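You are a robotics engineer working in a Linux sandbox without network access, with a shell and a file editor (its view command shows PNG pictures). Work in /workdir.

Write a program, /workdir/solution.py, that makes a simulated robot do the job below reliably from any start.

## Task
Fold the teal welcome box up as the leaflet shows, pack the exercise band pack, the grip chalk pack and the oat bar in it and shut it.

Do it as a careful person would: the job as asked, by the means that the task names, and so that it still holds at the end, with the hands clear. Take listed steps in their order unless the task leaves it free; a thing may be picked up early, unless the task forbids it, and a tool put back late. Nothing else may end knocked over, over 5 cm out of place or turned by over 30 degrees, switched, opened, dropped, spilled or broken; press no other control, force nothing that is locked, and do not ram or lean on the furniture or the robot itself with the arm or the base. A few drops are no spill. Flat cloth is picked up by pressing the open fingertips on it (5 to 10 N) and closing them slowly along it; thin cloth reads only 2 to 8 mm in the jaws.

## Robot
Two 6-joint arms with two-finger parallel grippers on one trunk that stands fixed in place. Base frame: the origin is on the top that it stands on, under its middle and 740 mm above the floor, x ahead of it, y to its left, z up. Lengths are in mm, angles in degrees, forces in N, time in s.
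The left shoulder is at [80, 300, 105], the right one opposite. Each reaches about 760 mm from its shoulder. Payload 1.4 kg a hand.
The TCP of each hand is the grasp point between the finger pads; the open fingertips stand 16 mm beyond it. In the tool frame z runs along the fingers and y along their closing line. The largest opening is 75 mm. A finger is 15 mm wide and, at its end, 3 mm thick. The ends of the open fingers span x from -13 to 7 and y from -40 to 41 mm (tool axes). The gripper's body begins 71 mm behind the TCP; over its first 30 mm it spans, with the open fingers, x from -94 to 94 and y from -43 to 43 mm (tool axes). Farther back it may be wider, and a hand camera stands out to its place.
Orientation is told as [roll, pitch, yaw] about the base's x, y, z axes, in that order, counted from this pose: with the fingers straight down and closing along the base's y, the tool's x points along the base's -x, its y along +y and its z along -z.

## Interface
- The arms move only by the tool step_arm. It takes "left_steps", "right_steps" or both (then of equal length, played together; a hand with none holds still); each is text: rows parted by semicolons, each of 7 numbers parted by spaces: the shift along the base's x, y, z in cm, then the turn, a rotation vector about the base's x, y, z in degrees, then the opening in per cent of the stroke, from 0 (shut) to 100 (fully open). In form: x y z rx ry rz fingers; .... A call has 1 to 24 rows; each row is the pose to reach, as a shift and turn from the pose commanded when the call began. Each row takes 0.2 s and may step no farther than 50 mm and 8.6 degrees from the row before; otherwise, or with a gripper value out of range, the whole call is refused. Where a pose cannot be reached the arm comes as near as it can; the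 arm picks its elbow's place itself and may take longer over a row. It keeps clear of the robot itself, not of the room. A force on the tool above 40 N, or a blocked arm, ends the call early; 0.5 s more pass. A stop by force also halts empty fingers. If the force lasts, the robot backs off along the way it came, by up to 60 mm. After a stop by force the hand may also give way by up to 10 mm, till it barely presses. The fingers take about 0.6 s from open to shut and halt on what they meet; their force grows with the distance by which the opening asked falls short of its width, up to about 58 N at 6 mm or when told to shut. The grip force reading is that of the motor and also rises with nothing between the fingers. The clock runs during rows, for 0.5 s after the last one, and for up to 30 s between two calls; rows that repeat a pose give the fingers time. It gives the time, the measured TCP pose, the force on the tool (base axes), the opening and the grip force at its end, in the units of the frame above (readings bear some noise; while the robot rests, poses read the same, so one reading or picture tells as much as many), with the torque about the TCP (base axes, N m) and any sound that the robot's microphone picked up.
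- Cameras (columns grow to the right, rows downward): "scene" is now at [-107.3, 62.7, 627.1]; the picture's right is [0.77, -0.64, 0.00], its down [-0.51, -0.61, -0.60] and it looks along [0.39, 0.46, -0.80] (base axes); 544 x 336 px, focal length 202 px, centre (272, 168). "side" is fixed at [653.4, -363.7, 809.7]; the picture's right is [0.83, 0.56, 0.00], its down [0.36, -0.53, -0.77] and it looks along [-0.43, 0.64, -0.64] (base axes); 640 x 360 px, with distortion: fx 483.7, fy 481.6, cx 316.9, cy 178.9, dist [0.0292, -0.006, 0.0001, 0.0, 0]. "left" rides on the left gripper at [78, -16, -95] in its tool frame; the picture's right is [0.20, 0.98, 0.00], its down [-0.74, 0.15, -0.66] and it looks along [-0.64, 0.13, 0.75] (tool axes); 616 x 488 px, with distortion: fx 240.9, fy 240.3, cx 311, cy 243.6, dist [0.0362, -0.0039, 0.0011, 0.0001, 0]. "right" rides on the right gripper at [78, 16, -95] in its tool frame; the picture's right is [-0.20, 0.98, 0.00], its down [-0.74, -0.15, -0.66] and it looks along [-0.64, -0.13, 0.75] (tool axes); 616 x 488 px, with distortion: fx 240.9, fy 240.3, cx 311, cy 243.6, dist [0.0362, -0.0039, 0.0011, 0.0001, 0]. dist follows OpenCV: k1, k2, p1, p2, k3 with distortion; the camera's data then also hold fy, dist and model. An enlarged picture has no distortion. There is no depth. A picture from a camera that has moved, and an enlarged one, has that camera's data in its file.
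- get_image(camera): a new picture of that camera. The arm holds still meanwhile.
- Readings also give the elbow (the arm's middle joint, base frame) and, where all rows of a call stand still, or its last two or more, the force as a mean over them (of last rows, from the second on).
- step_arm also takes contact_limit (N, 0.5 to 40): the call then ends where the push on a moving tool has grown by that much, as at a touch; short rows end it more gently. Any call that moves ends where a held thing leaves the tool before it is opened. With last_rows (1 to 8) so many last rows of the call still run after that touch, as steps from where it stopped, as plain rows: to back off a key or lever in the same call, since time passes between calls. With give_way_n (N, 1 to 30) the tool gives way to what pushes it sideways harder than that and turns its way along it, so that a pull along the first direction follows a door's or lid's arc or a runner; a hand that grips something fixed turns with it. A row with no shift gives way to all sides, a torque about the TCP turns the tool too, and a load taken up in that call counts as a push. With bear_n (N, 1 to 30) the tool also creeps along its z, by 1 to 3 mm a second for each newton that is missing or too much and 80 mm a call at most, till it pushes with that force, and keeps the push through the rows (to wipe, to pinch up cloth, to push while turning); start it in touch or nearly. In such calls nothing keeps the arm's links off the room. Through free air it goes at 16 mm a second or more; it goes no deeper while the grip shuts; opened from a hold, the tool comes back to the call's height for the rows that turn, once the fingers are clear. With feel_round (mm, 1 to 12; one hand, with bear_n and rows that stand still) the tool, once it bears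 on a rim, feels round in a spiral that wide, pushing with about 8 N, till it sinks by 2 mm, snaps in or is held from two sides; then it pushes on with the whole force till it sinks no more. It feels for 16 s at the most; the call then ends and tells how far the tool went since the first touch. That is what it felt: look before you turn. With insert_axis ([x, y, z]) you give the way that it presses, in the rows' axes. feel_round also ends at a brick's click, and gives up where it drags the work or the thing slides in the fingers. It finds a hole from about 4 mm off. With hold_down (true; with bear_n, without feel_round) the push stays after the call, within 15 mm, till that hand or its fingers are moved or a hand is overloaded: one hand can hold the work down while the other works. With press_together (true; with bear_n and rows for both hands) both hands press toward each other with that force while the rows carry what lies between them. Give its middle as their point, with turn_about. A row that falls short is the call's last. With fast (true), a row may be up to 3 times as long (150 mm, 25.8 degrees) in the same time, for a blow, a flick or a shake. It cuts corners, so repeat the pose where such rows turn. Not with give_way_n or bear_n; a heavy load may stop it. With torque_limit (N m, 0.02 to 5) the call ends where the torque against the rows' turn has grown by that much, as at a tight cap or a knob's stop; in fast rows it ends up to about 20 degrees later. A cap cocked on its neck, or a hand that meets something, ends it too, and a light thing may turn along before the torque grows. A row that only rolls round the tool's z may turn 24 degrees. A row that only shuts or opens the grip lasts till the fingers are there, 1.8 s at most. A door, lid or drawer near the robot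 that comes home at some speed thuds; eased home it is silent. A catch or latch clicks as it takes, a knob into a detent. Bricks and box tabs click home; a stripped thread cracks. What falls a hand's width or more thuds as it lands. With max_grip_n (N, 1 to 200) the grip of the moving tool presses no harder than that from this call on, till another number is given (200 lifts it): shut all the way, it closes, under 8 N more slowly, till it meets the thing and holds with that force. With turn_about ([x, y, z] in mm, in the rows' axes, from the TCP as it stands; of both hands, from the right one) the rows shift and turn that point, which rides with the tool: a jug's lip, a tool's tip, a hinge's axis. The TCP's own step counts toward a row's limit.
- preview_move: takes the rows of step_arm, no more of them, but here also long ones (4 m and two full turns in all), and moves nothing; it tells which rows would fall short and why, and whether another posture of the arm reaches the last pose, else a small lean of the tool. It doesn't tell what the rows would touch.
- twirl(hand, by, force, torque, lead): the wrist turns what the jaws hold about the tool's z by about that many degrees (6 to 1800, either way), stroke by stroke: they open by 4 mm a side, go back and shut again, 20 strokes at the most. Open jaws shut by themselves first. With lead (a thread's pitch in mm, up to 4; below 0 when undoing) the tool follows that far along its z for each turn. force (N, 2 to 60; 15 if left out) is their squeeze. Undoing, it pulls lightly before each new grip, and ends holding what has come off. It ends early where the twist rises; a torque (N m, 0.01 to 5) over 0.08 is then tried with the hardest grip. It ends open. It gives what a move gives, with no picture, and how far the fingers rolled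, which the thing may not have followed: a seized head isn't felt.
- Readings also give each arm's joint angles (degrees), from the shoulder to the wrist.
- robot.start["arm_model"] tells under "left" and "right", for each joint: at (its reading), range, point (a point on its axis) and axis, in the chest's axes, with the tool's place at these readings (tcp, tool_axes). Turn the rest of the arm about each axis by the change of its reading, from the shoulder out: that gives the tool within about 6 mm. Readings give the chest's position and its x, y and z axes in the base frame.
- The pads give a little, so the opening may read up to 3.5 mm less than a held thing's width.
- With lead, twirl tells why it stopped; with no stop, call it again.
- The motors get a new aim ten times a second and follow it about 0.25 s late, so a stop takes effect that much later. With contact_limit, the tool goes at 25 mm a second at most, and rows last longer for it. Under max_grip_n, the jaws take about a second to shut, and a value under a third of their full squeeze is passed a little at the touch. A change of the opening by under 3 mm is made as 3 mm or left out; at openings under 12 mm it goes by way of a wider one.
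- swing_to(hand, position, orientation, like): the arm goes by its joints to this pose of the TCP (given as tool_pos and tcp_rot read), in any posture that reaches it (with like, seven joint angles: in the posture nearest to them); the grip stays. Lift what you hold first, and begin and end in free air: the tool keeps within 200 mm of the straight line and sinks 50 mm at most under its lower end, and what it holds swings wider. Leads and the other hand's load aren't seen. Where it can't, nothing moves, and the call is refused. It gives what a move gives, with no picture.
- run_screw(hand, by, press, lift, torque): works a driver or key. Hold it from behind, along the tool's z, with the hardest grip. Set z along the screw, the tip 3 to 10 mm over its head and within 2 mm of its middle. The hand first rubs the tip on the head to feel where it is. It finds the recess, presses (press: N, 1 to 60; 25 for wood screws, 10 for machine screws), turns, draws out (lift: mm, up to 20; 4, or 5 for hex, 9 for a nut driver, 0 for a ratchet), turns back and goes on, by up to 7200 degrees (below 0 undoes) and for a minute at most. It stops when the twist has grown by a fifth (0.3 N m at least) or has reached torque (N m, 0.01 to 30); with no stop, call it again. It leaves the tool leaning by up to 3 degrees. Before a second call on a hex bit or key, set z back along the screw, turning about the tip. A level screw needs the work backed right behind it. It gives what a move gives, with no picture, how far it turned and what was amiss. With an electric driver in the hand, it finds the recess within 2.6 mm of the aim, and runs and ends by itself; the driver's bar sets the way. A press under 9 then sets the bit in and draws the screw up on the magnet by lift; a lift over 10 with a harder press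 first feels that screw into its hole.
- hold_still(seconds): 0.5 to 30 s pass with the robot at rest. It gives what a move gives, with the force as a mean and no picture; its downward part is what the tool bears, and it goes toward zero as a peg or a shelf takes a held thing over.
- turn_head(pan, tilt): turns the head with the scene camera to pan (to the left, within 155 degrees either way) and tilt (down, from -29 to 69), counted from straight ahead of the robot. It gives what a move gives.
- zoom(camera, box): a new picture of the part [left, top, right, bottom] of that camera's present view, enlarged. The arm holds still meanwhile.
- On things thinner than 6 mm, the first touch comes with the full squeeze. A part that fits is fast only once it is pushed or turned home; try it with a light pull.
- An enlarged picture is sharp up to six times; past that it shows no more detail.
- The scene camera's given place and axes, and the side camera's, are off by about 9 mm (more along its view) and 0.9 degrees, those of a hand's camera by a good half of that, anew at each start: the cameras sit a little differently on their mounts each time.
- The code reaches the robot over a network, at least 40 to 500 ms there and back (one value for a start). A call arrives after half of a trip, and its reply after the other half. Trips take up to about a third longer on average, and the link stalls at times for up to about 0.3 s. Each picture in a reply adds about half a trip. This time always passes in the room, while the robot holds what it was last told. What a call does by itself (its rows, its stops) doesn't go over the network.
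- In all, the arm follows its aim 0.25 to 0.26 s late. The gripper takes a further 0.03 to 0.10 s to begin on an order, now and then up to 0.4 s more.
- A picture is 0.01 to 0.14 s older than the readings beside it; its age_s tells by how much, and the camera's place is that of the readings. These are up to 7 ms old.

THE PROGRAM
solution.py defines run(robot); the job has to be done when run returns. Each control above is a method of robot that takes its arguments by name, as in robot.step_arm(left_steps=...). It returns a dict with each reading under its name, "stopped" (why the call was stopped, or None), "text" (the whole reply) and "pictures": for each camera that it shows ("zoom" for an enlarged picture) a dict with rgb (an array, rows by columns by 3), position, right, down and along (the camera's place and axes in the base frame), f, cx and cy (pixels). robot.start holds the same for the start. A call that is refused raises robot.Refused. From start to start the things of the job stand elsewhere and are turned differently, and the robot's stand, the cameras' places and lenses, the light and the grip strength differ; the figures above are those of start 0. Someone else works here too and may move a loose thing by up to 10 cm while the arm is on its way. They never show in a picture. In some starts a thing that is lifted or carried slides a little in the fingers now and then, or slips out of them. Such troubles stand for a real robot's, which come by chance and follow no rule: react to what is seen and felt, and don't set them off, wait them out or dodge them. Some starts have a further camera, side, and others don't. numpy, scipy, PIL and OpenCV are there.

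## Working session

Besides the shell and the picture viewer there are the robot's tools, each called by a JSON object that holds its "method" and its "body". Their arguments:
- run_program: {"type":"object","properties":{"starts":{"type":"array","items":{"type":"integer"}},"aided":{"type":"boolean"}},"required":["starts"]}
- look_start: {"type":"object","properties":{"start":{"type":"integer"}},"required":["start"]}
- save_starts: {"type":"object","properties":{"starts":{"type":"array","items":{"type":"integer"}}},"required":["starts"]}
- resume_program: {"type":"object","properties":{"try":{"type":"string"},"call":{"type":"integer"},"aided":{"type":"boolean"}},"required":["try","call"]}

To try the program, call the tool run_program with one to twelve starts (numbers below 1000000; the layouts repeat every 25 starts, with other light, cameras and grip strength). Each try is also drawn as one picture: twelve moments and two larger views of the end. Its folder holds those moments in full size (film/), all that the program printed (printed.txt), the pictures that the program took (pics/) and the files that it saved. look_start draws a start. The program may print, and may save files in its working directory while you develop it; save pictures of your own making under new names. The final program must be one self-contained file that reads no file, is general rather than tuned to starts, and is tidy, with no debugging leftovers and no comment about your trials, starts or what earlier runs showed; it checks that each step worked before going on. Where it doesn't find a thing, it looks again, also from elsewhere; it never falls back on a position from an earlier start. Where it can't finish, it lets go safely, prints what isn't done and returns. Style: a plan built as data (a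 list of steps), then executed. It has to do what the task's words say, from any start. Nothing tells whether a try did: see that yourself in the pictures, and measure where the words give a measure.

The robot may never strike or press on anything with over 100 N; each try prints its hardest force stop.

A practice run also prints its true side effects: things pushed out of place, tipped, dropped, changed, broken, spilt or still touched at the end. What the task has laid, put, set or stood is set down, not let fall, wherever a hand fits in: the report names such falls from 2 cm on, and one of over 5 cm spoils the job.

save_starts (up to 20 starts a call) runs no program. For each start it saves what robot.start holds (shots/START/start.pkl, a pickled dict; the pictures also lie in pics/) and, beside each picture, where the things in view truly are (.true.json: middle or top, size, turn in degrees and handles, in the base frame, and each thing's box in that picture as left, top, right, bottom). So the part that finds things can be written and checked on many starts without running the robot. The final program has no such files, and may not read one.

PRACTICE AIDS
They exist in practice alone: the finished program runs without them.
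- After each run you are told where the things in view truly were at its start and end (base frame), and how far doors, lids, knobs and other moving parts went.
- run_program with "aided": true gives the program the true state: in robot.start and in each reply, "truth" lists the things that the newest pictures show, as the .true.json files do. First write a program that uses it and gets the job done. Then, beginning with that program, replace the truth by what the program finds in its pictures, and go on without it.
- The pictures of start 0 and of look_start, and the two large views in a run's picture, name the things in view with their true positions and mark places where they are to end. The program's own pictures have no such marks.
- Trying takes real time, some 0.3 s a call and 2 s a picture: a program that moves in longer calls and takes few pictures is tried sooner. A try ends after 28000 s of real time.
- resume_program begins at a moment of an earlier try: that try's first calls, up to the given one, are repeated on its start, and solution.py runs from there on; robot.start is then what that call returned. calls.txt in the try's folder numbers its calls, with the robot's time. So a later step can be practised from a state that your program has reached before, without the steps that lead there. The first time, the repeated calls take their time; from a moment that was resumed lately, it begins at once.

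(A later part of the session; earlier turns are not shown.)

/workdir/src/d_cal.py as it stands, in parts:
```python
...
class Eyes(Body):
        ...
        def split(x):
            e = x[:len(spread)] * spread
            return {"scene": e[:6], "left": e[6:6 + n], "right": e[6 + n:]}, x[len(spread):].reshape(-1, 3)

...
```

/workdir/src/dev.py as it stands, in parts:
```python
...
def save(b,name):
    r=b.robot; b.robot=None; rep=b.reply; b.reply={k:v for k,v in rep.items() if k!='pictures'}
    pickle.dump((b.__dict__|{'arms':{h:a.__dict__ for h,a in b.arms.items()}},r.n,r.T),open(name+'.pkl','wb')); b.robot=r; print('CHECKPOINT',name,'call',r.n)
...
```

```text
truly, parts that move: teal welcome box right front ear turns from 90 (shut) to 0 (open) degrees: -0 at the start, -8 to 156.5 on the way, 89.6 at the end; teal welcome box front wall turns from 90 (shut) to 0 (open) degrees: 0 at the start, 0 to 140.3 on the way, 89.4 at the end; teal welcome box right outer wall turns from 90 (shut) to 0 (open) degrees: -0 at the start, -0 to 90.5 on the way, 89.5 at the end; teal welcome box right wall top turns from 90 (shut) to 0 (open) degrees: 0 at the start, 0 to 98.6 on the way, 89.2 at the end; teal welcome box right inner wall turns from 90 (shut) to 0 (open) degrees: 0 at the start, 0 to 108.6 on the way, 90.1 at the end; teal welcome box left front ear turns from 90 (shut) to 0 (open) degrees: -0 at the start, -8 to 155.2 on the way, 89.5 at the end; teal welcome box right back ear turns from 90 (shut) to 0 (open) degrees: 0 at the start, 0 to 160 on the way, 89.5 at the end; teal welcome box left outer wall turns from 90 (shut) to 0 (open) degrees: -0 at the start, -0.5 to 90.5 on the way, 89.5 at the end
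The box is folded, packed and shut.

start 51: the program ran to its end; ended at 1583 s after 613 calls; force stops 0; side effects: none; picture: runs/071_start51/film.png
truly, at the start (base frame, mm): teal welcome box middle [198.0, 163.0, 2.0], turned 104.0 degrees; exercise band pack middle [50.0, 468.0, 17.0], turned 94.0 degrees; teal welcome box inside top [194.0, 162.0, 3.0], turned 104.0 degrees; grip chalk pack middle [140.0, 469.0, 17.0], turned 91.0 degrees; oat bar middle [225.0, 469.0, 16.0], turned 87.0 degrees; teal welcome box right front ear middle [252.0, 288.0, 2.0], turned to -0.0 degrees (shut 90.0, open 0.0); teal welcome box front wall middle [279.0, 183.0, 2.0], turned to 0.0 degrees (shut 90.0, open 0.0); teal welcome box right outer wall middle [170.0, 277.0, 2.0], turned to -0.0 degrees (shut 90.0, open 0.0); teal welcome box left front ear middle [304.0, 77.0, 2.0], turned to -0.0 degrees (shut 90.0, open 0.0); teal welcome box right wall top middle [162.0, 308.0, 2.0], turned to 0.0 degrees (shut 90.0, open 0.0); teal welcome box right inner wall middle [155.0, 339.0, 2.0], turned to 0.0 degrees (shut 90.0, open 0.0); teal welcome box left outer wall middle [227.0, 49.0, 2.0], turned to -0.0 degrees (shut 90.0, open 0.0); welcome box board middle [145.0, 469.0, 4.0], turned 90.0 degrees; teal welcome box right back ear middle [93.0, 249.0, 2.0], turned to 0.0 degrees (shut 90.0, open 0.0); teal welcome box back wall middle [118.0, 143.0, 2.0], turned to -0.0 degrees (shut 90.0, open 0.0); teal welcome box left wall top middle [234.0, 17.0, 2.0], turned to 0.0 degrees (shut 90.0, open 0.0)
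truly, at the end (base frame, mm): teal welcome box middle [250.0, 0.0, 2.0], turned -90.0 degrees; exercise band pack middle [255.0, -4.0, 12.0], turned -90.0 degrees; teal welcome box inside top [254.0, 0.0, 3.0], turned -90.0 degrees; grip chalk pack middle [252.0, 2.0, 29.0], turned -89.0 degrees; oat bar middle [253.0, 3.0, 45.0], turned -90.0 degrees; welcome box board middle [145.0, 469.0, 4.0], turned 90.0 degrees; teal welcome box right wall top middle [250.0, -85.0, 60.0], turned to 89.2 degrees (shut 90.0, open 0.0); teal welcome box left wall top middle [250.0, 86.0, 60.0], turned to 87.8 degrees (shut 90.0, open 0.0); teal welcome box right outer wall middle [250.0, -88.0, 31.0], turned to 89.5 degrees (shut 90.0, open 0.0); teal welcome box left outer wall middle [250.0, 89.0, 31.0], turned to 89.5 degrees (shut 90.0, open 0.0); teal welcome box right front ear middle [219.0, -85.0, 29.0], turned to 89.5 degrees (shut 90.0, open 0.0); teal welcome box left front ear middle [219.0, 86.0, 29.0], turned to 89.5 degrees (shut 90.0, open 0.0); teal welcome box right inner wall middle [250.0, -81.0, 31.0], turned to 90.1 degrees (shut 90.0, open 0.0); teal welcome box left inner wall middle [250.0, 82.0, 31.0], turned to 91.5 degrees (shut 90.0, open 0.0); teal welcome box right back ear middle [280.0, -85.0, 29.0], turned to 89.5 degrees (shut 90.0, open 0.0); teal welcome box left back ear middle [280.0, 86.0, 29.0], turned to 89.5 degrees (shut 90.0, open 0.0)
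truly, parts that move: teal welcome box right front ear turns from 90 (shut) to 0 (open) degrees: -0 at the start, -8.9 to 156.2 on the way, 89.5 at the end; teal welcome box front wall turns from 90 (shut) to 0 (open) degrees: 0 at the start, 0 to 140.5 on the way, 89.3 at the end; teal welcome box right outer wall turns from 90 (shut) to 0 (open) degrees: -0 at the start, -0 to 90.7 on the way, 89.5 at the end; teal welcome box left front ear turns from 90 (shut) to 0 (open) degrees: -0 at the start, -8.9 to 156.8 on the way, 89.5 at the end; teal welcome box right wall top turns from 90 (shut) to 0 (open) degrees: 0 at the start, 0 to 99 on the way, 89.2 at the end; teal welcome box right inner wall turns from 90 (shut) to 0 (open) degrees: 0 at the start, 0 to 107.9 on the way, 90.1 at the end; teal welcome box left outer wall turns from 90 (shut) to 0 (open) degrees: -0 at the start, -0.5 to 90.6 on the way, 89.5 at the end; teal welcome box right back ear turns from 90 (shut) to 0 (open) degrees: 0 at the start, -1.7 to 161.2 on the way, 89.5 at the end
Could not roll the right wall over: the side wall does not go home.
The box is folded, packed and shut.
```

```bash
cd /workdir; ls runs | tail -15; cmp solution.py old/final_071.py && echo same; ls runs/071_start40 runs/071_start40/film; ls runs/071_start40/pics | tail -5
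```

```text
068_start37
069_start37
070_start37
071_start40
071_start41
071_start42
071_start43
071_start44
071_start45
071_start46
071_start47
071_start48
071_start49
071_start50
071_start51
same
runs/071_start40:
calls.txt
film
film.png
pics
printed.txt
solution.py

runs/071_start40/film:
00_0s.png
01_40s.png
02_75s.png
03_130s.png
04_197s.png
05_275s.png
06_413s.png
07_606s.png
08_718s.png
09_895s.png
10_1047s.png
11_1288s.png
585_zoom.png
593_zoom.json
593_zoom.png
614_left.json
614_left.png
```

```bash
cd /workdir; cat solution.py | sed -n 1,700p
```

```text
"""Fold the teal mailer box up, pack three things in it and shut it.

The arms and cameras are first measured against the flat blank. After that each fold is a
fingertip path in the box's own axes, and each step is checked by camera, jaws or sound.
Lengths are in mm, angles in degrees and forces in N.
"""
from contextlib import suppress
from functools import lru_cache
from itertools import product

import cv2
import numpy as np
from scipy.optimize import least_squares
from scipy.spatial.transform import Rotation

HANDS = ("left", "right")
SIGN = {"left": 1, "right": -1}
EX, EY, EZ = np.eye(3)
DOWN = np.diag([-1.0, 1.0, -1.0])


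class Trouble(Exception):
    """A step did not work."""


# ------------------------------------------------------------------ geometry

def vec(*a):
    return np.array(a, float)


def unit(v):
    v = np.asarray(v, float)
    return v / np.linalg.norm(v)


def rot(v):
    """Rotation matrix of a rotation vector in degrees."""
    return cv2.Rodrigues(np.radians(np.asarray(v, float)))[0]


def rotvec(R):
    return np.degrees(Rotation.from_matrix(R).as_rotvec())


def rot_z(a):
    return rot([0, 0, a])


def sind(a):
    return np.sin(np.radians(a))


def cosd(a):
    return np.cos(np.radians(a))


def heading(v):
    return np.degrees(np.arctan2(v[1], v[0]))


def wrap(a):
    return (a + 180) % 360 - 180


def frame(z, y):
    """Tool axes with the fingers along z, closing as nearly along y as can be."""
    z, y = unit(z), np.asarray(y, float)
    y = unit(y - z * (y @ z))
    return np.column_stack([np.cross(y, z), y, z])


def pointing(azimuth, tilt, roll):
    """Tool axes: the fingers lean by tilt toward azimuth. At roll 0 they close in the plane of that lean,
    with the camera to the right of it."""
    return rot_z(azimuth) @ rot([0, -tilt, 0]) @ rot_z(90 + roll) @ DOWN


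def project(cam, P):
    d = np.asarray(P, float) - cam["position"]
    z = np.maximum(d @ cam["along"], 1.0)
    x, y = d @ cam["right"] / z, d @ cam["down"] / z
    if cam.get("dist") is not None:
        k1, k2, p1, p2, _ = cam["dist"]
        r2 = np.minimum(x * x + y * y, 4.0)
        k = 1 + k1 * r2 + k2 * r2 * r2
        x, y = x * k + 2 * p1 * x * y + p2 * (r2 + 2 * x * x), y * k + p1 * (r2 + 2 * y * y) + 2 * p2 * x * y
    return np.stack([cam["cx"] + cam["f"] * x, cam["cy"] + cam.get("fy", cam["f"]) * y], -1)


def cam_axes(cam):
    return np.column_stack([cam["right"], cam["down"], cam["along"]])


def placed(cam, p, A):
    return dict(cam, position=p, right=A[:, 0], down=A[:, 1], along=A[:, 2])


def shifted(cam, x):
    """The camera moved by x[:3] and turned by x[3:6], in base axes."""
    return placed(cam, cam["position"] + x[:3], rot(x[3:6]) @ cam_axes(cam))


def sample(img, uv):
    uv = uv.astype(np.float32) - 0.5
    if not uv.size:
        return uv[..., 0]
    return cv2.remap(img, uv[..., 0], uv[..., 1], cv2.INTER_LINEAR, borderValue=(np.nan,) * 3)


# ---------------------------------------------------------------------- arms

JOINTS = [0, 1, 3, 4, 5, 6]
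TIP = 16.0
# Spread of an arm's unknown errors: camera mount, joint zeros, foot.
ARM_SPREAD = np.r_[[4.5] * 3, [0.4] * 3, 0.7, 0.7, 0.7, 2.2, 2, 2.5, 8, 2.5, 2.5, 0.4, 0.7, 0.3]
STIFFNESS = vec(80, 80, 80, 10, 10, 10)
SAG = vec(0, 0.05, 0.03, 0.26, 0.45, 0)      # degrees that a link yields to one N m
PLAY = vec(0.17, 0.04, 0.01, 0.07, 0.11, 0.1)
HAND_BALLS = np.array([[-3, 0, 4, 13], [-14, 0, -18, 22], [-20, 0, -45, 30], [-55, 0, -50, 30], [-43, 0, -115, 33], [-43, 0, -155, 34],
                       [90, 0, -111, 32], [45, 0, -118, 18], [10, 0, -120, 14], [-80, 0, -98, 20]]
                      + [[x, y, -73, 26] for x in (-12, -43, -74) for y in (-25, 25)], float)
POST_BALLS = np.array([[0, 0, 20, 50]] + [[-0.2 * z, 0, z, 28] for z in range(70, 500, 40)], float)


def room(a, b):
    """The least distance between two sets of balls."""
    return (np.linalg.norm(a[:, None, :3] - b[None, :, :3], axis=2) - a[:, None, 3] - b[None, :, 3]).min()


class Arm:
    """One arm: its model, its measured errors and what it was last told."""

    def __init__(self, hand, start):
        m = start["arm_model"][hand]
        chest = np.round(np.array(start["chest position"]) / 5) * 5
        self.hand = hand
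        self.at = np.array(m["at"])[JOINTS]
        self.lo, self.hi = (np.array(m["range"])[JOINTS] + [1.5, -1.5]).T
        self.points = np.array(m["point"])[JOINTS] + chest
        self.axes = np.array([unit(m["axis"][j]) for j in JOINTS])
        self.tcp = np.array(m["tcp"]) + chest
        self.tool = frame(m["tool_axes"][2], m["tool_axes"][1])
        cam = start["pictures"][hand]
        self.lens = {k: v for k, v in cam.items() if k != "rgb"}
        self.mount = self.tool.T @ (cam["position"] - self.tcp), self.tool.T @ cam_axes(cam)
        self.err = np.zeros(len(ARM_SPREAD))
        self.q = self.at.copy()          # joints as read
        self.aim = self.at.copy()        # joints as wanted
        self.told = self.at.copy()       # joints as commanded
        self.way = np.zeros(6)           # the way each joint last moved, -1 to 1
        self.lag = np.ones((2, 6))       # friction lag as a share of the usual one, for each way
        self.grip = 100.0
        self.push = np.zeros(3)          # the force that the fingertips are to exert

    def chain(self, q):
        """Tool pose, joint points and joint axes of the faultless arm."""
        R, t, P, A = np.eye(3), np.zeros(3), [], []
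        for point, axis, a in zip(self.points, self.axes, np.radians(q - self.at)):
            P.append(R @ point + t)
            A.append(R @ axis)
            R = R @ cv2.Rodrigues(axis * a)[0]
            t = P[-1] - R @ point
        return R @ self.tcp + t, R @ self.tool, np.array(P), np.array(A)

    def load(self, q):
        """Rough gravity torques at the joints."""
        pitch = q[1] + q[2] + q[3]
        elbow = 5.0 * sind(q[1] + q[2] - 13) + sind(pitch)
        return vec(0, elbow + 8.5 * sind(q[1]), elbow, sind(pitch) * (0.8 + sind(q[4])), -0.7 * cosd(pitch) * cosd(q[4]), 0)

    def pose(self, q=None, err=None, way=None):
        """Where the tool truly is at these joint readings."""
        q, e = self.q if q is None else q, self.err if err is None else err
        load = self.load(q)
        true = q + e[6:12] + SAG * (load - [0, 7, 5, 0, 0, 0])
        true[3] += 0.15 * np.tanh(8 * load[3])
        if way is not None:
            true -= PLAY * way
        p, R = self.chain(true)[:2]
        B = rot(e[15:18])
        return B @ (p - self.points[0]) + self.points[0] + e[12:15], B @ R

    def tip(self, q=None):
        """The point between the fingertips, and the tool's axes."""
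        p, R = self.pose(q)
        return p + R[:, 2] * TIP, R

    def camera(self, q=None, err=None, way=None):
        e = self.err if err is None else err
        p, R = self.pose(q, e, way)
        return p + R @ (self.mount[0] + e[:3]), R @ rot(e[3:6]) @ self.mount[1]

    def solve(self, p, R, q=None, turn_weight=150.0):
        """Joint readings that bring the fingertips to a pose, and by how much they miss it."""
        q = np.array(self.aim if q is None else q)
        w = np.r_[1, 1, 1, [turn_weight] * 3]
        for _ in range(40):
            at, A = self.tip(q)
            miss = np.r_[p - at, cv2.Rodrigues(R @ A.T)[0].ravel()] * w
            if np.abs(miss).max() < 0.05:
                break
            t, A, points, axes = self.chain(q)
            jac = np.vstack([np.cross(axes, t + A[:, 2] * TIP - points).T, axes.T]) * w[:, None]
            slope = jac.T @ miss
            jac[:, ((q <= self.lo) & (slope < 0)) | ((q >= self.hi) & (slope > 0))] = 0
            step = np.degrees(np.linalg.solve(jac.T @ jac + 10 * np.eye(6), jac.T @ miss))
            if np.abs(step).max() < 0.003:
                break
            q = np.clip(q + step * min(1, 20 / np.abs(step).max()), self.lo, self.hi)
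        return q, np.linalg.norm(miss)

    def reach(self, p, R):
        """Like solve, but from a natural posture instead of the present one."""
        yaw = heading(p - 190 * R[:, 2] - self.points[0])
        q = vec(yaw * self.axes[0][2], 10, 100, 60, 90, 0)
        roll = wrap(heading(rot_z(-yaw) @ R[:, 1]) - 90) * self.axes[5][2]
        q[5] = np.clip(roll, -110, 110)
        return self.solve(np.asarray(p, float), R, q)

    def spheres(self, q):
        """Balls (x, y, z, radius) that roughly fill the hand, and those that fill the arm up to the forearm."""
        p, R, P, A = self.chain(q)
        hand = [[*(p + R @ ball[:3]), ball[3]] for ball in HAND_BALLS]
        hand += [[*P[3], 38], [*(P[4] + A[4] * 20 * np.sign(A[4] @ (P[4] - P[5]))), 38]]
        limbs = [[*(P[0] * [1, 1, 0] + [0, 0, 45]), 42]]
        limbs += [[*(P[1] + (P[2] - P[1]) * t), 37] for t in np.linspace(0, 1, 7)]
        limbs += [[*(P[2] + (P[3] - P[2]) * t), 35] for t in (0.2, 0.4, 0.6, 0.8)]
        return np.array(hand), np.array(limbs)

    def friction(self, q):
        """The usual lag of each joint behind its command."""
        shoulder, elbow = np.abs(self.load(q)[1:3])
        return vec(0.5, 0.45 + 0.1 * shoulder, 0.6 + 0.1 * elbow, 0.92, 0.95, 0.97)

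    def command(self, q, way, push):
        """The joints to command so that the arm stands at q and its fingertips exert push."""
        p, R, points, axes = self.chain(q)
        torque = np.cross(axes, p + R[:, 2] * TIP - points) @ push / 1000
        return q + np.degrees(torque / STIFFNESS) + way * self.friction(q) * np.where(way > 0, self.lag[1], self.lag[0])

    def give(self):
        """The matrix of how far the fingertips yield to one newton."""
        p, R, points, axes = self.chain(self.aim)
        levers = np.cross(axes, p + R[:, 2] * TIP - points)
        return levers.T @ (levers / STIFFNESS[:, None]) / 1000

    def learn(self, moved):
        """Refine the friction lag from where a free move came to rest."""
        lag = (self.told - self.q) * self.way / self.friction(self.q)
        for j in np.nonzero((np.abs(moved) > 1.5) & (np.abs(self.way) > 0.99) & (np.abs(lag - 1) < 0.9))[0]:
            k = int(self.way[j] > 0)
            gap = lag[j] - self.lag[k, j]
            self.lag[k, j] += 0.3 * gap
            self.lag[1 - k, j] += 0.1 * gap

    def line(self, poses, step=25.0, turn=6.0):
        """Rows (joints, opening, push) along straight lines through poses (p, R[, opening[, push]])."""
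        q, grip, push, rows = self.aim, self.grip, self.push, []
        p, R = self.tip(q)
        for goal in poses:
            grip = goal[2] if len(goal) > 2 and goal[2] is not None else grip
            before, push = push, np.array(goal[3] if len(goal) > 3 else (0, 0, 0), float)
            dp, dr = goal[0] - p, rotvec(goal[1] @ R.T)
            n = int(max(np.linalg.norm(dp) / step, np.linalg.norm(dr) / turn) * 0.999) + 1
            for k in range(1, n + 1):
                q, miss = self.solve(p + dp * k / n, rot(dr * k / n) @ R, q, 40.0)
                if miss > 12:
                    raise Trouble(f"the {self.hand} arm does not reach {np.round(goal[0])}")
                rows.append((q, grip, before + (push - before) * k / n))
            p, R = goal[:2]
        return rows

    def arc(self, goal, grip=None, start=None):
        """Rows that turn all joints evenly to the goal's joints."""
        start = self.aim if start is None else start
        ends = [self.chain(start + (goal - start) * k / 6)[:2] for k in range(7)]
        n = max(max(np.linalg.norm(b[0] - a[0]) / 36, np.linalg.norm(rotvec(b[1] @ a[1].T)) / 6.5)
                for a, b in zip(ends, ends[1:]))
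        n = int(6 * n) + 1
        return [(start + (goal - start) * k / n, self.grip if grip is None else grip, np.zeros(3)) for k in range(1, n + 1)]


class Body:
    """The robot: plays joint rows on both arms and keeps the newest readings."""

    def __init__(self, robot):
        self.robot = robot
        self.arms = {h: Arm(h, robot.start) for h in HANDS}
        self.reply = robot.start
        self.heard = ""

    def note(self, reply):
        self.reply = reply
        self.heard += reply["text"].lower()
        for h, arm in self.arms.items():
            arm.q = np.array(reply[h + "_joint angles"])[JOINTS]
        return reply

    def gap(self, hand):
        return self.reply[hand + "_finger_gap"]

    def clearance(self, hand, q, other=None):
        """Room between an arm at joints q and the rest of the robot."""
        mate = self.arms["right" if hand == "left" else "left"]
        own, limbs = self.arms[hand].spheres(q)
        rest = np.vstack([*mate.spheres(mate.aim if other is None else other), POST_BALLS])
        return min(room(own, limbs[:7]), room(np.vstack([own, limbs]), rest))

    def play(self, free=False, **rows):
        """Play rows, each joint led by its friction lag, and let the joints settle. With free, nothing is being touched."""
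        options = {k: rows.pop(k) for k in list(rows) if k not in HANDS}
        n = max(len(r) for r in rows.values())
        last = {h: (self.arms[h].aim, self.arms[h].told, self.arms[h].way) for h in rows}
        began = {h: self.arms[h].aim for h in rows}
        plan = []
        for k in range(n):
            goal, parts = {}, 1
            for h, r in rows.items():
                arm, (q0, told0, way) = self.arms[h], last[h][:3]
                q, grip, push = r[min(k, len(r) - 1)]
                way = np.clip(way + (q - q0) / 0.12, -1, 1)
                goal[h] = (q, arm.command(q, way, push), way, grip, push)
                (p0, R0), (p1, R1) = arm.chain(told0)[:2], arm.chain(goal[h][1])[:2]
                parts = max(parts, int(max(np.linalg.norm(p1 - p0) / 47, np.linalg.norm(rotvec(R1 @ R0.T)) / 8.3)) + 1)
            for i in range(1, parts + 1):
                plan.append({h: (*(a + (b - a) * i / parts for a, b in zip(last[h][:2], goal[h][:2])), *goal[h][2:])
                             for h in rows})
            last = goal
        plan += plan[-1:] * (3 if free else 2)
        for k in range(0, len(plan), 24):
            part, text = plan[k:k + 24], {}
            for h in rows:
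                arm = self.arms[h]
                p0, R0 = arm.chain(arm.told)[:2]
                poses = [(*arm.chain(row[h][1])[:2], row[h][3]) for row in part]
                text[h + "_steps"] = "; ".join(
                    " ".join(f"{v:.3f}" for v in (*(p - p0) / 10, *rotvec(R @ R0.T), np.clip(g, 0, 100))) for p, R, g in poses)
            reply = self.note(self.robot.step_arm(**text, **options))
            stopped = reply["stopped"] or ("out of reach" if "out of reach" in reply["text"] else None)
            for h in rows:
                arm = self.arms[h]
                arm.aim, arm.told, arm.way, arm.grip, arm.push = part[-1][h]
                if stopped:
                    arm.aim, arm.told, arm.way, arm.push = arm.q.copy(), arm.q.copy(), np.zeros(6), np.zeros(3)
            if reply["stopped"]:
                self.regain([h for h in HANDS if h not in rows])
< truncated lines 348-388 >
...[h] = [(arm.aim, arm.grip, arm.push)]
            if not rows:
                return
            self.play(**rows)


# ----------------------------------------------------------------- the blank
# Box axes: origin under the middle of the floor, x toward the lid, z up.

EAR = [(57.5, 85), (57.5, 130.5), (61, 134.2), (94, 134.2), (108.5, 109.5), (109.5, 85)]
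FRONT_EAR = [(-x, y) for x, y in EAR]
WING = [(114.5, 77.2), (117, 87), (123, 96), (132, 105), (143, 114), (160, 125), (193, 125), (210, 77.2)]
NOTCH = [(-101, 0), (-102.5, 5.5), (-106, 9.3), (-111.5, 11)]
TUCK_END = [(216, 72), (250, 72), (259, 69.6), (265.6, 63), (268, 54), (268, 0)]
HALF_OUTLINE = [
    NOTCH + [(-111.5, 85)] + FRONT_EAR[:0:-1],
    [(-55.5, 136), (-55.5, 146.3), (-51.5, 146.3), (-48.5, 208), (-39, 208)], [(-18, 208), (18, 208)],
    [(39, 208), (48.5, 208), (51.5, 146.3), (55.5, 146.3), (55.5, 136)],
    EAR[1:], WING[1:] + [(216, 77.2)] + TUCK_END,
    [(-17, 79), (-17, 83.6), (-39.5, 83.6), (-39.5, 79), (-17, 79)],
    [(17, 79), (39.5, 79), (39.5, 83.6), (17, 83.6), (17, 79)]]


def box_panels():
    """Each panel's parent, a point on its crease, the crease's axis, and its outline in the flat blank."""
    def both(half):
        return half + [(x, -y) for x, y in half[::-1] if y]

    panels = {"floor": (None, (0, 0), EY, both([(-54, 88.3), (54, 88.3)])),
              "front": ("floor", (-54, 0), EY, both(NOTCH + [(-111.5, 85), (-54, 85)])),
              "back": ("floor", (54, 0), -EY, both([(54, 85), (112.2, 85)])),
              "lid": ("back", (112.2, 0), -EY, both([(112.2, 77.2), (216, 77.2)])),
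              "tuck": ("lid", (216, 0), -EY, both(TUCK_END))}
    for h, s in SIGN.items():
        for name, parent, outline in (
                ("front ear", "front", FRONT_EAR), ("back ear", "back", EAR), ("wing", "lid", WING),
                ("wall", "floor", [(-55.5, 88.3), (-55.5, 146.3), (55.5, 146.3), (55.5, 88.3)]),
                ("top", h + " wall", [(-51.5, 146.3), (-51.5, 153.1), (51.5, 153.1), (51.5, 146.3)]),
                ("inner", h + " top", [(-51.5, 153.1), (-48.5, 208), (48.5, 208), (51.5, 153.1)])):
            panels[f"{h} {name}"] = (parent, (0, s * outline[0][1]), s * EX, [(x, s * y) for x, y in outline])
    return panels


PANELS = box_panels()


def panel_pose(name, folds):
    """The turn and shift that take a panel from the flat blank to where it is with creases bent by folds."""
    parent, point, axis, _ = PANELS[name]
    if parent is None:
        return np.eye(3), np.zeros(3)
    (A, t), R, pivot = panel_pose(parent, folds), rot(axis * folds.get(name, 0)), vec(*point, 1.5)
    return A @ R, A @ (pivot - R @ pivot) + t


def on_panel(name, folds, *P):
    R, t = panel_pose(name, folds)
    return R @ vec(*P) + t


def flat_outline():
    """Points along the cut edges of the flat blank, with their outward normals."""
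    points, normals = [], []
    for line in HALF_OUTLINE:
        for a, b in zip(np.array(line, float), np.array(line[1:], float)):
            n, t = max(1, round(np.linalg.norm(b - a) / 5)), unit(b - a)
            for k in range(n):
                for s in (1, -1):
                    points.append([*((a + (b - a) * (k + 0.5) / n) * [1, s]), 3])
                    normals.append([-t[1], t[0] * s, 0])
    return np.array(points), np.array(normals)


FLAT_POINTS, FLAT_NORMALS = flat_outline()


def panel_rims():
    """Each panel's mask, and points round both its faces with their outward normals and whether the edge is cut."""
    masks, rims = {}, {}
    for name, (_, _, _, outline) in PANELS.items():
        outline = np.array(outline, float)
        masks[name] = cv2.fillPoly(np.zeros((1200, 1200), np.uint8), [np.round(outline * 2 + 600).astype(np.int32)], 1)
        turning = np.sign(cv2.contourArea(outline.astype(np.float32), True))
        rim = []
        for a, b in zip(outline, np.roll(outline, -1, 0)):
            n, t = max(1, round(np.linalg.norm(b - a) / 5)), unit(b - a) * turning
            rim += [[*(a + (b - a) * (k + 0.5) / n), z, t[1], -t[0], 0] for k in range(n) for z in (0, 3)]
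        rims[name] = np.array(rim)
    return masks, rims


MASKS, RIMS = panel_rims()
OUTSIDE = {name: cv2.distanceTransform(1 - mask, cv2.DIST_L2, 5) / 2 for name, mask in MASKS.items()}


@lru_cache
def hand_points(hand, gap):
    """Points on a hand's surface, in tool axes from the fingertips. A finger is a triangle with its straight edge at +x."""
    def block(*spans):
        return np.stack(np.meshgrid(*[np.linspace(a, b, int((b - a) / 12) + 2) for a, b in spans]), -1).reshape(-1, 3)

    fingers = []
    for z in (0, 5, 10, 16, 22, 29, 36, 44, 52, 60, 68, 78):
        wide, thick = np.interp(z, (0, 8, 52, 68), (5, 13, 60, 93)), np.interp(z, (0, 20, 30, 65), (2.5, 5.5, 9, 27))
        fingers += [(x, s * (gap / 2 + y), -z) for s in (1, -1) for y in (0, thick) for x in np.linspace(-wide, 7, int(wide / 12) + 2)]
    motor = [(31 * cosd(a) - 43, 31 * sind(a), -z) for a in range(0, 360, 24) for z in range(110, 215, 13)]
    side = -18 * SIGN[hand]
    stalk = [(x, side * x / 85 + y, x / 12 - z) for x in range(-10, 80, 10) for y in (-6, 6) for z in (132, 143)]
    return np.vstack([fingers, block((-93, 7), (-45, 45), (-103, -79)), block((-92, -70), (-17, 17), (-127, -110)), motor,
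                      stalk, block((74, 106), (side - 15, side + 15), (-143, -111))])


def card_room(points, folds):
    """The least distance from points in box axes to the card."""
    least = np.inf
    for name in PANELS:
        R, t = panel_pose(name, folds)
        P = (points - t) @ R
        inside = np.clip(P[:, :2], -299, 299)
        u, v = (inside * 2 + 600.5).astype(int).T
        least = min(least, np.hypot(OUTSIDE[name][v, u] + np.abs(P[:, :2] - inside).max(1), P[:, 2] - 1.5).min() - 1.5)
    return least


def first_card(origin, points, poses):
    """For rays through points: how far along each the first card lies (1 at the point), and whether it shows a face."""
    near, face = np.full(len(points), np.inf), np.zeros(len(points), bool)
    for name, (R, t) in poses.items():
        o, d = (origin - t) @ R, (points - origin) @ R
        for z in (0, 3):
            s = (z - o[2]) / np.where(np.abs(d[:, 2]) < 1e-6, 1e-6, d[:, 2])
            u, v = np.clip((o[:2] + s[:, None] * d[:, :2]) * 2 + 600.5, 0, 1199).astype(int).T
            hit = (MASKS[name][v, u] > 0) & (s > 0) & (s < near)
            near[hit], face[hit] = s[hit], (o[2] > 1.5) == (z == 3)
    return near, face


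def rim_points(folds, chosen=None):
    """The rim points of the folded box and their normals and tangents, all or only the chosen."""
    parts = []
    for name, rim in RIMS.items():
        R, t = panel_pose(name, folds)
        parts.append(np.hstack([rim[:, :3] @ R.T + t, rim[:, 3:] @ R.T, np.cross(EZ, rim[:, 3:]) @ R.T]))
    parts = np.vstack(parts)
    return np.split(parts if chosen is None else parts[chosen], 3, axis=1)


def in_sight(cam, P):
    d, uv = P - cam["position"], project(cam, P)
    return (d @ cam["along"] > 0.45 * np.linalg.norm(d, axis=1)) & (uv > 2).all(1) & (uv < vec(*cam["rgb"].shape[1::-1]) - 2).all(1)


def seen_rims(cam, folds, balls):
    """Which rim points show as an edge of the teal, with no ball of the arms before them."""
    poses, origin = {name: panel_pose(name, folds) for name in PANELS}, cam["position"]
    P, N, T = rim_points(folds)
    rays = (P - origin) / np.linalg.norm(P - origin, axis=1)[:, None]
    out = np.cross(rays, T)
    slant = (out * N).sum(1)
    out *= (np.sign(slant) / np.linalg.norm(out, axis=1))[:, None]
    near, face = first_card(origin, P - N * 1.0, poses)
    seen = face & (np.abs(near - 1) < 0.002) & first_card(origin, P - out * 3, poses)[1] & in_sight(cam, P)
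    for step in (0.9, 1.8):
        seen &= ~first_card(origin, P + out * step, poses)[1]
    for *middle, radius in balls:
        d = vec(*middle) - origin
        along = rays @ d
        seen &= (d @ d - along ** 2 > (radius + 4) ** 2) | (along > np.linalg.norm(P - origin, axis=1) + radius) | (along < radius)
    return np.nonzero(seen)[0]


def teal_maps(rgb):
    """How teal each pixel is, whether it counts as card, and its brightness."""
    r, g, b = cv2.split(cv2.GaussianBlur(rgb.astype(np.float32), (0, 0), 0.7))
    total, teal = r + g + b + 12, (g + b) / 2 - r
    share = 2 * teal / total * (((b - g) / total < 0.2) & ((g - b) / total < 0.13))
    counts = np.histogram(share, np.linspace(0.16, 0.28, 7))[0]
    valley = 0.17 + 0.02 * np.nonzero(counts <= 1.6 * counts.min())[0].max()
    return teal, (share > valley).astype(np.float32), total / 3


def find_edges(maps, cam, P, N, T, span):
    """For outline points P with normals N and tangents T, the nearest place across the outline where the card ends."""
    teal, card, light = maps
    uv = project(cam, P)
    t = project(cam, P + T * 0.5) - uv
    n = np.column_stack([t[:, 1], -t[:, 0]])
    n /= np.linalg.norm(n, axis=1)[:, None] + 1e-9
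    n *= np.sign(((project(cam, P + N * 0.5) - uv) * n).sum(1))[:, None]
    ok = in_sight(cam, P)
    s = np.arange(-span - 3, span + 3.1, 0.5)
    grid = np.where(ok[:, None, None], uv[:, None] + n[:, None] * s[None, :, None], 0)
    T, C, L = sample(teal, grid), sample(card, grid) > 0.5, sample(light, grid)
    hit = np.zeros(C.shape, bool)
    hit[:, 6:-7] = C[:, 6:-7] & ~C[:, 7:-6] & C[:, 2:-11] & ~C[:, 10:-3]
    nearest = np.where(hit, np.abs(s), 1e3).argmin(1)
    ok &= hit.any(1)
    off = np.zeros(len(P))
    for i in np.nonzero(ok)[0]:
        j = nearest[i]
        a = T[i, j - 6:j + 8]
        half = (a[:4].mean() + a[-4:].min()) / 2
        k = np.argmax(a < half)
        hidden = a[-4:].min() > -3 and L[i, j + 6] < 0.8 * L[i, j - 5]
        if np.isnan(a).any() or hidden or k == 0:
            ok[i] = False
        else:
            off[i] = s[j - 7 + k] + 0.5 * (a[k - 1] - half) / (a[k - 1] - a[k])
    return ok, uv + n * off[:, None], n


def fit_outline(cam, place, spread, spans):
    """Fit a picture to the flat blank. place(x) gives the camera in box axes for parameters x.

    Returns x, its information matrix, and the count of outline points that agree."""
    maps, x, spread = teal_maps(cam["rgb"]), np.zeros(len(spread)), np.asarray(spread, float)
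    for span in spans:
        ok, found, n = find_edges(maps, place(x), FLAT_POINTS, FLAT_NORMALS, np.cross(EZ, FLAT_NORMALS), span)

        def miss(x):
            return ((project(place(x), FLAT_POINTS[ok]) - found[ok]) * n[ok]).sum(1)

        scale = max(0.5, span / 5)
        for _ in range(4):
            r = miss(x)
            jac = np.column_stack([(miss(x + d) - r) / 0.01 for d in np.eye(len(x)) * 0.01])
            w = 1 / (1 + (r / scale) ** 2) / scale ** 2 / (4 if span > 6 else 1)
            info = jac.T @ (jac * w[:, None])
            x = x - np.linalg.solve(info + np.diag(spread ** -2), jac.T @ (w * r) + x / spread ** 2)
    return x, info, int((np.abs(miss(x)) < 1).sum())


def fit_box(cam, box, folds, spread, balls, spans):
    """Fit the box's place and the angles of the creases named in spread to a picture.

    Returns the place, the angles, and the counts of the rim points that agree and of those that should show."""
    maps, names = teal_maps(cam["rgb"]), list(spread)[1:]
    spread = np.r_[spread["box"], [spread[n] for n in names]]
    x = np.zeros(len(spread))

    def state(x):
        return in_box(cam, box + x[:3]), {**folds, **{n: folds.get(n, 0) + v for n, v in zip(names, x[3:])}}

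    for span in spans:
        view, bent = state(x)
        R = rot_z(-box[2] - x[2])
        seen = seen_rims(view, bent, np.column_stack([(balls[:, :3] - [*(box + x[:3])[:2], 0]) @ R.T, balls[:, 3]]))
        ok, found, n = find_edges(maps, view, *rim_points(bent, seen), span)

        def miss(x):
            view, bent = state(x)
            return ((project(view, rim_points(bent, seen[ok])[0]) - found[ok]) * n[ok]).sum(1)

        scale = max(0.7, span / 5)
        jac = np.column_stack([(miss(x + d) - miss(x)) / 0.01 for d in np.eye(len(x)) * 0.01])
        for _ in range(4):
            r = miss(x)
            w = 1 / (1 + (r / scale) ** 2) / scale ** 2 / 4
            info = jac.T @ (jac * w[:, None]) + np.diag(spread ** -2.0)
            x = x - np.linalg.solve(info, jac.T @ (w * r) + x / spread ** 2)
    return box + x[:3], state(x)[1], (np.abs(miss(x)) < 1.5).sum(), len(seen)


def in_box(cam, box):
    """The camera in the axes of a box that stands at (x, y, yaw)."""
    R = rot_z(-box[2])
    return placed(cam, R @ (cam["position"] - [box[0], box[1], 0]), R @ cam_axes(cam))


def search_blank(cam):
    """Rough (x, y, yaw) of the flat blank: the turn and shift that best cover the teal on the table."""
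    cell, x0, y0, n = 4.0, -200.0, -400.0, (190, 290)
    X, Y = np.meshgrid(x0 + cell * np.arange(n[0]), y0 + cell * np.arange(n[1]), indexing="ij")
    uv = project(cam, np.dstack([X, Y, X * 0 + 3]))
    teal, card, light = (np.nan_to_num(sample(m, uv)) for m in teal_maps(cam["rgb"]))
    evidence = (card - (teal < -0.12 * light)).astype(np.float32)
    half = np.array([p for line in HALF_OUTLINE[:6] for p in line], float)
    shape = np.vstack([half, half[::-1] * [1, -1]])
    best, r = (0, None), 76
    padded = np.pad(evidence, r)
    for yaw in range(-180, 180, 3):
        model = np.zeros((2 * r + 1, 2 * r + 1), np.float32)
        cv2.fillPoly(model, [np.round((shape @ rot_z(yaw)[:2, :2].T)[:, ::-1] / cell + r).astype(np.int32)], 1)
        score = cv2.matchTemplate(padded, 2 * model - cv2.dilate(model, np.ones((9, 9))), cv2.TM_CCORR) / model.sum()
        i, j = np.unravel_index(score.argmax(), score.shape)
        if score[i, j] > best[0]:
            best = (score[i, j], vec(x0 + cell * i, y0 + cell * j, yaw))
    return best[1] if best[0] > 0.45 else None


def panel_outlines(folds):
    return [np.array([on_panel(name, folds, *p, 1.5) for p in panel[3]]) for name, panel in PANELS.items()]


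def silhouette(cam, box, outlines):
    shape, view = np.zeros(cam["rgb"].shape[:2], np.uint8), in_box(cam, box)
    for outline in outlines:
        cv2.fillPoly(shape, [np.round(project(view, outline) - 0.5).astype(np.int32)], 1)
    return shape


def mismatch(cam, box, folds, balls):
    """The area, in mm at the box, of the patches that are teal but not box, or box but not teal and not behind an arm."""
    card, shape = teal_maps(cam["rgb"])[1] > 0, silhouette(cam, box, panel_outlines(folds))
    hidden, pixel = np.zeros_like(shape), np.linalg.norm(cam["position"] - [*box[:2], 30]) / cam["f"]
    for *middle, radius in balls:
        depth = (vec(*middle) - cam["position"]) @ cam["along"]
        if depth > radius:
            cv2.circle(hidden, project(cam, middle).astype(int).tolist(), int((radius + 6) * cam["f"] / depth), 1, -1)
    wrong = np.where(card, 1 - shape, shape * (1 - hidden))
    return cv2.erode(wrong, np.ones((int(4 / pixel) + 1,) * 2)).sum() * pixel ** 2
```

```bash
cd /workdir; python3 - <<'E'
from PIL import Image
im=Image.open('runs/071_start40/film.png'); print(im.size)
im=Image.open('runs/071_start40/film/11_1288s.png'); print(im.size)
E
```

```text
(1280, 1000)
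(640, 400)
```

View /workdir/runs/071_start40/film.png

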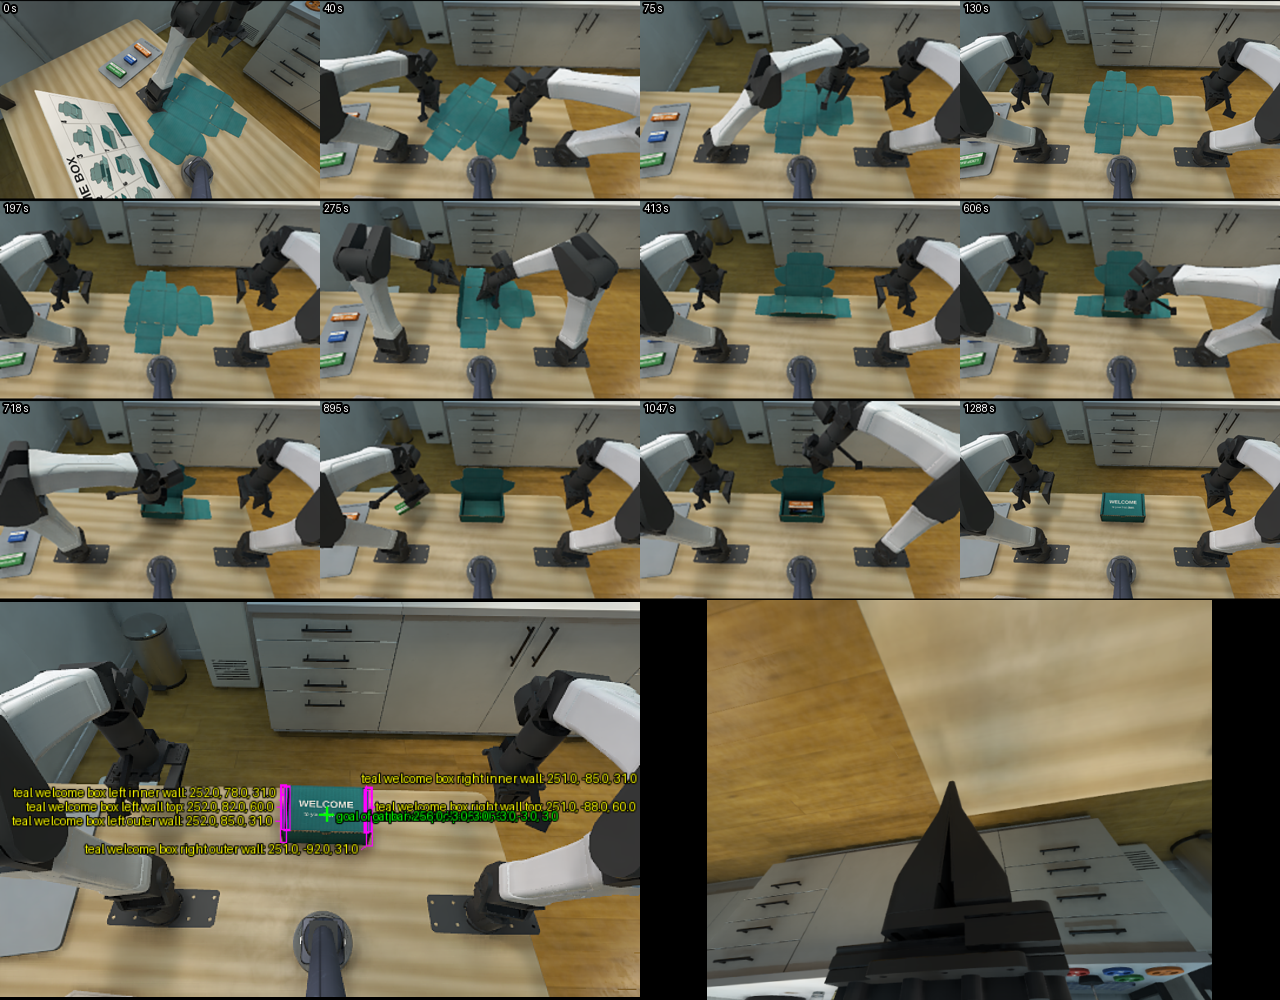

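```bash
cd /workdir; python3 - <<'E'
from PIL import Image, ImageDraw
import glob,re
ims=[]
for s in range(40,52):
    f=sorted(glob.glob(f'runs/071_start{s}/pics/*_left.png'), key=lambda p:int(re.findall(r'(\d+)_left',p)[0]))[-1]
    im=Image.open(f).convert('RGB').resize((462,366))
    ImageDraw.Draw(im).text((4,4),f'{s} '+f.split('/')[-1],fill=(255,255,0))
    ims.append(im)
W=Image.new('RGB',(462*4,366*3))
for i,im in enumerate(ims): W.paste(im,((i%4)*462,(i//4)*366))
W.save('tmp/end71.png')
ims=[]
for s in range(40,52):
    f=sorted(glob.glob(f'runs/071_start{s}/film/11_*.png'))[-1]
    im=Image.open(f).convert('RGB').crop((240,140,420,290)).resize((450,375),Image.LANCZOS)
    ImageDraw.Draw(im).text((4,4),f'{s} '+f.split('/')[-1],fill=(255,255,0))
    ims.append(im)
W=Image.new('RGB',(450*4,375*3))
for i,im in enumerate(ims): W.paste(im,((i%4)*450,(i//4)*375))
W.save('tmp/end71b.png')
E
```

```text
(no output)
```

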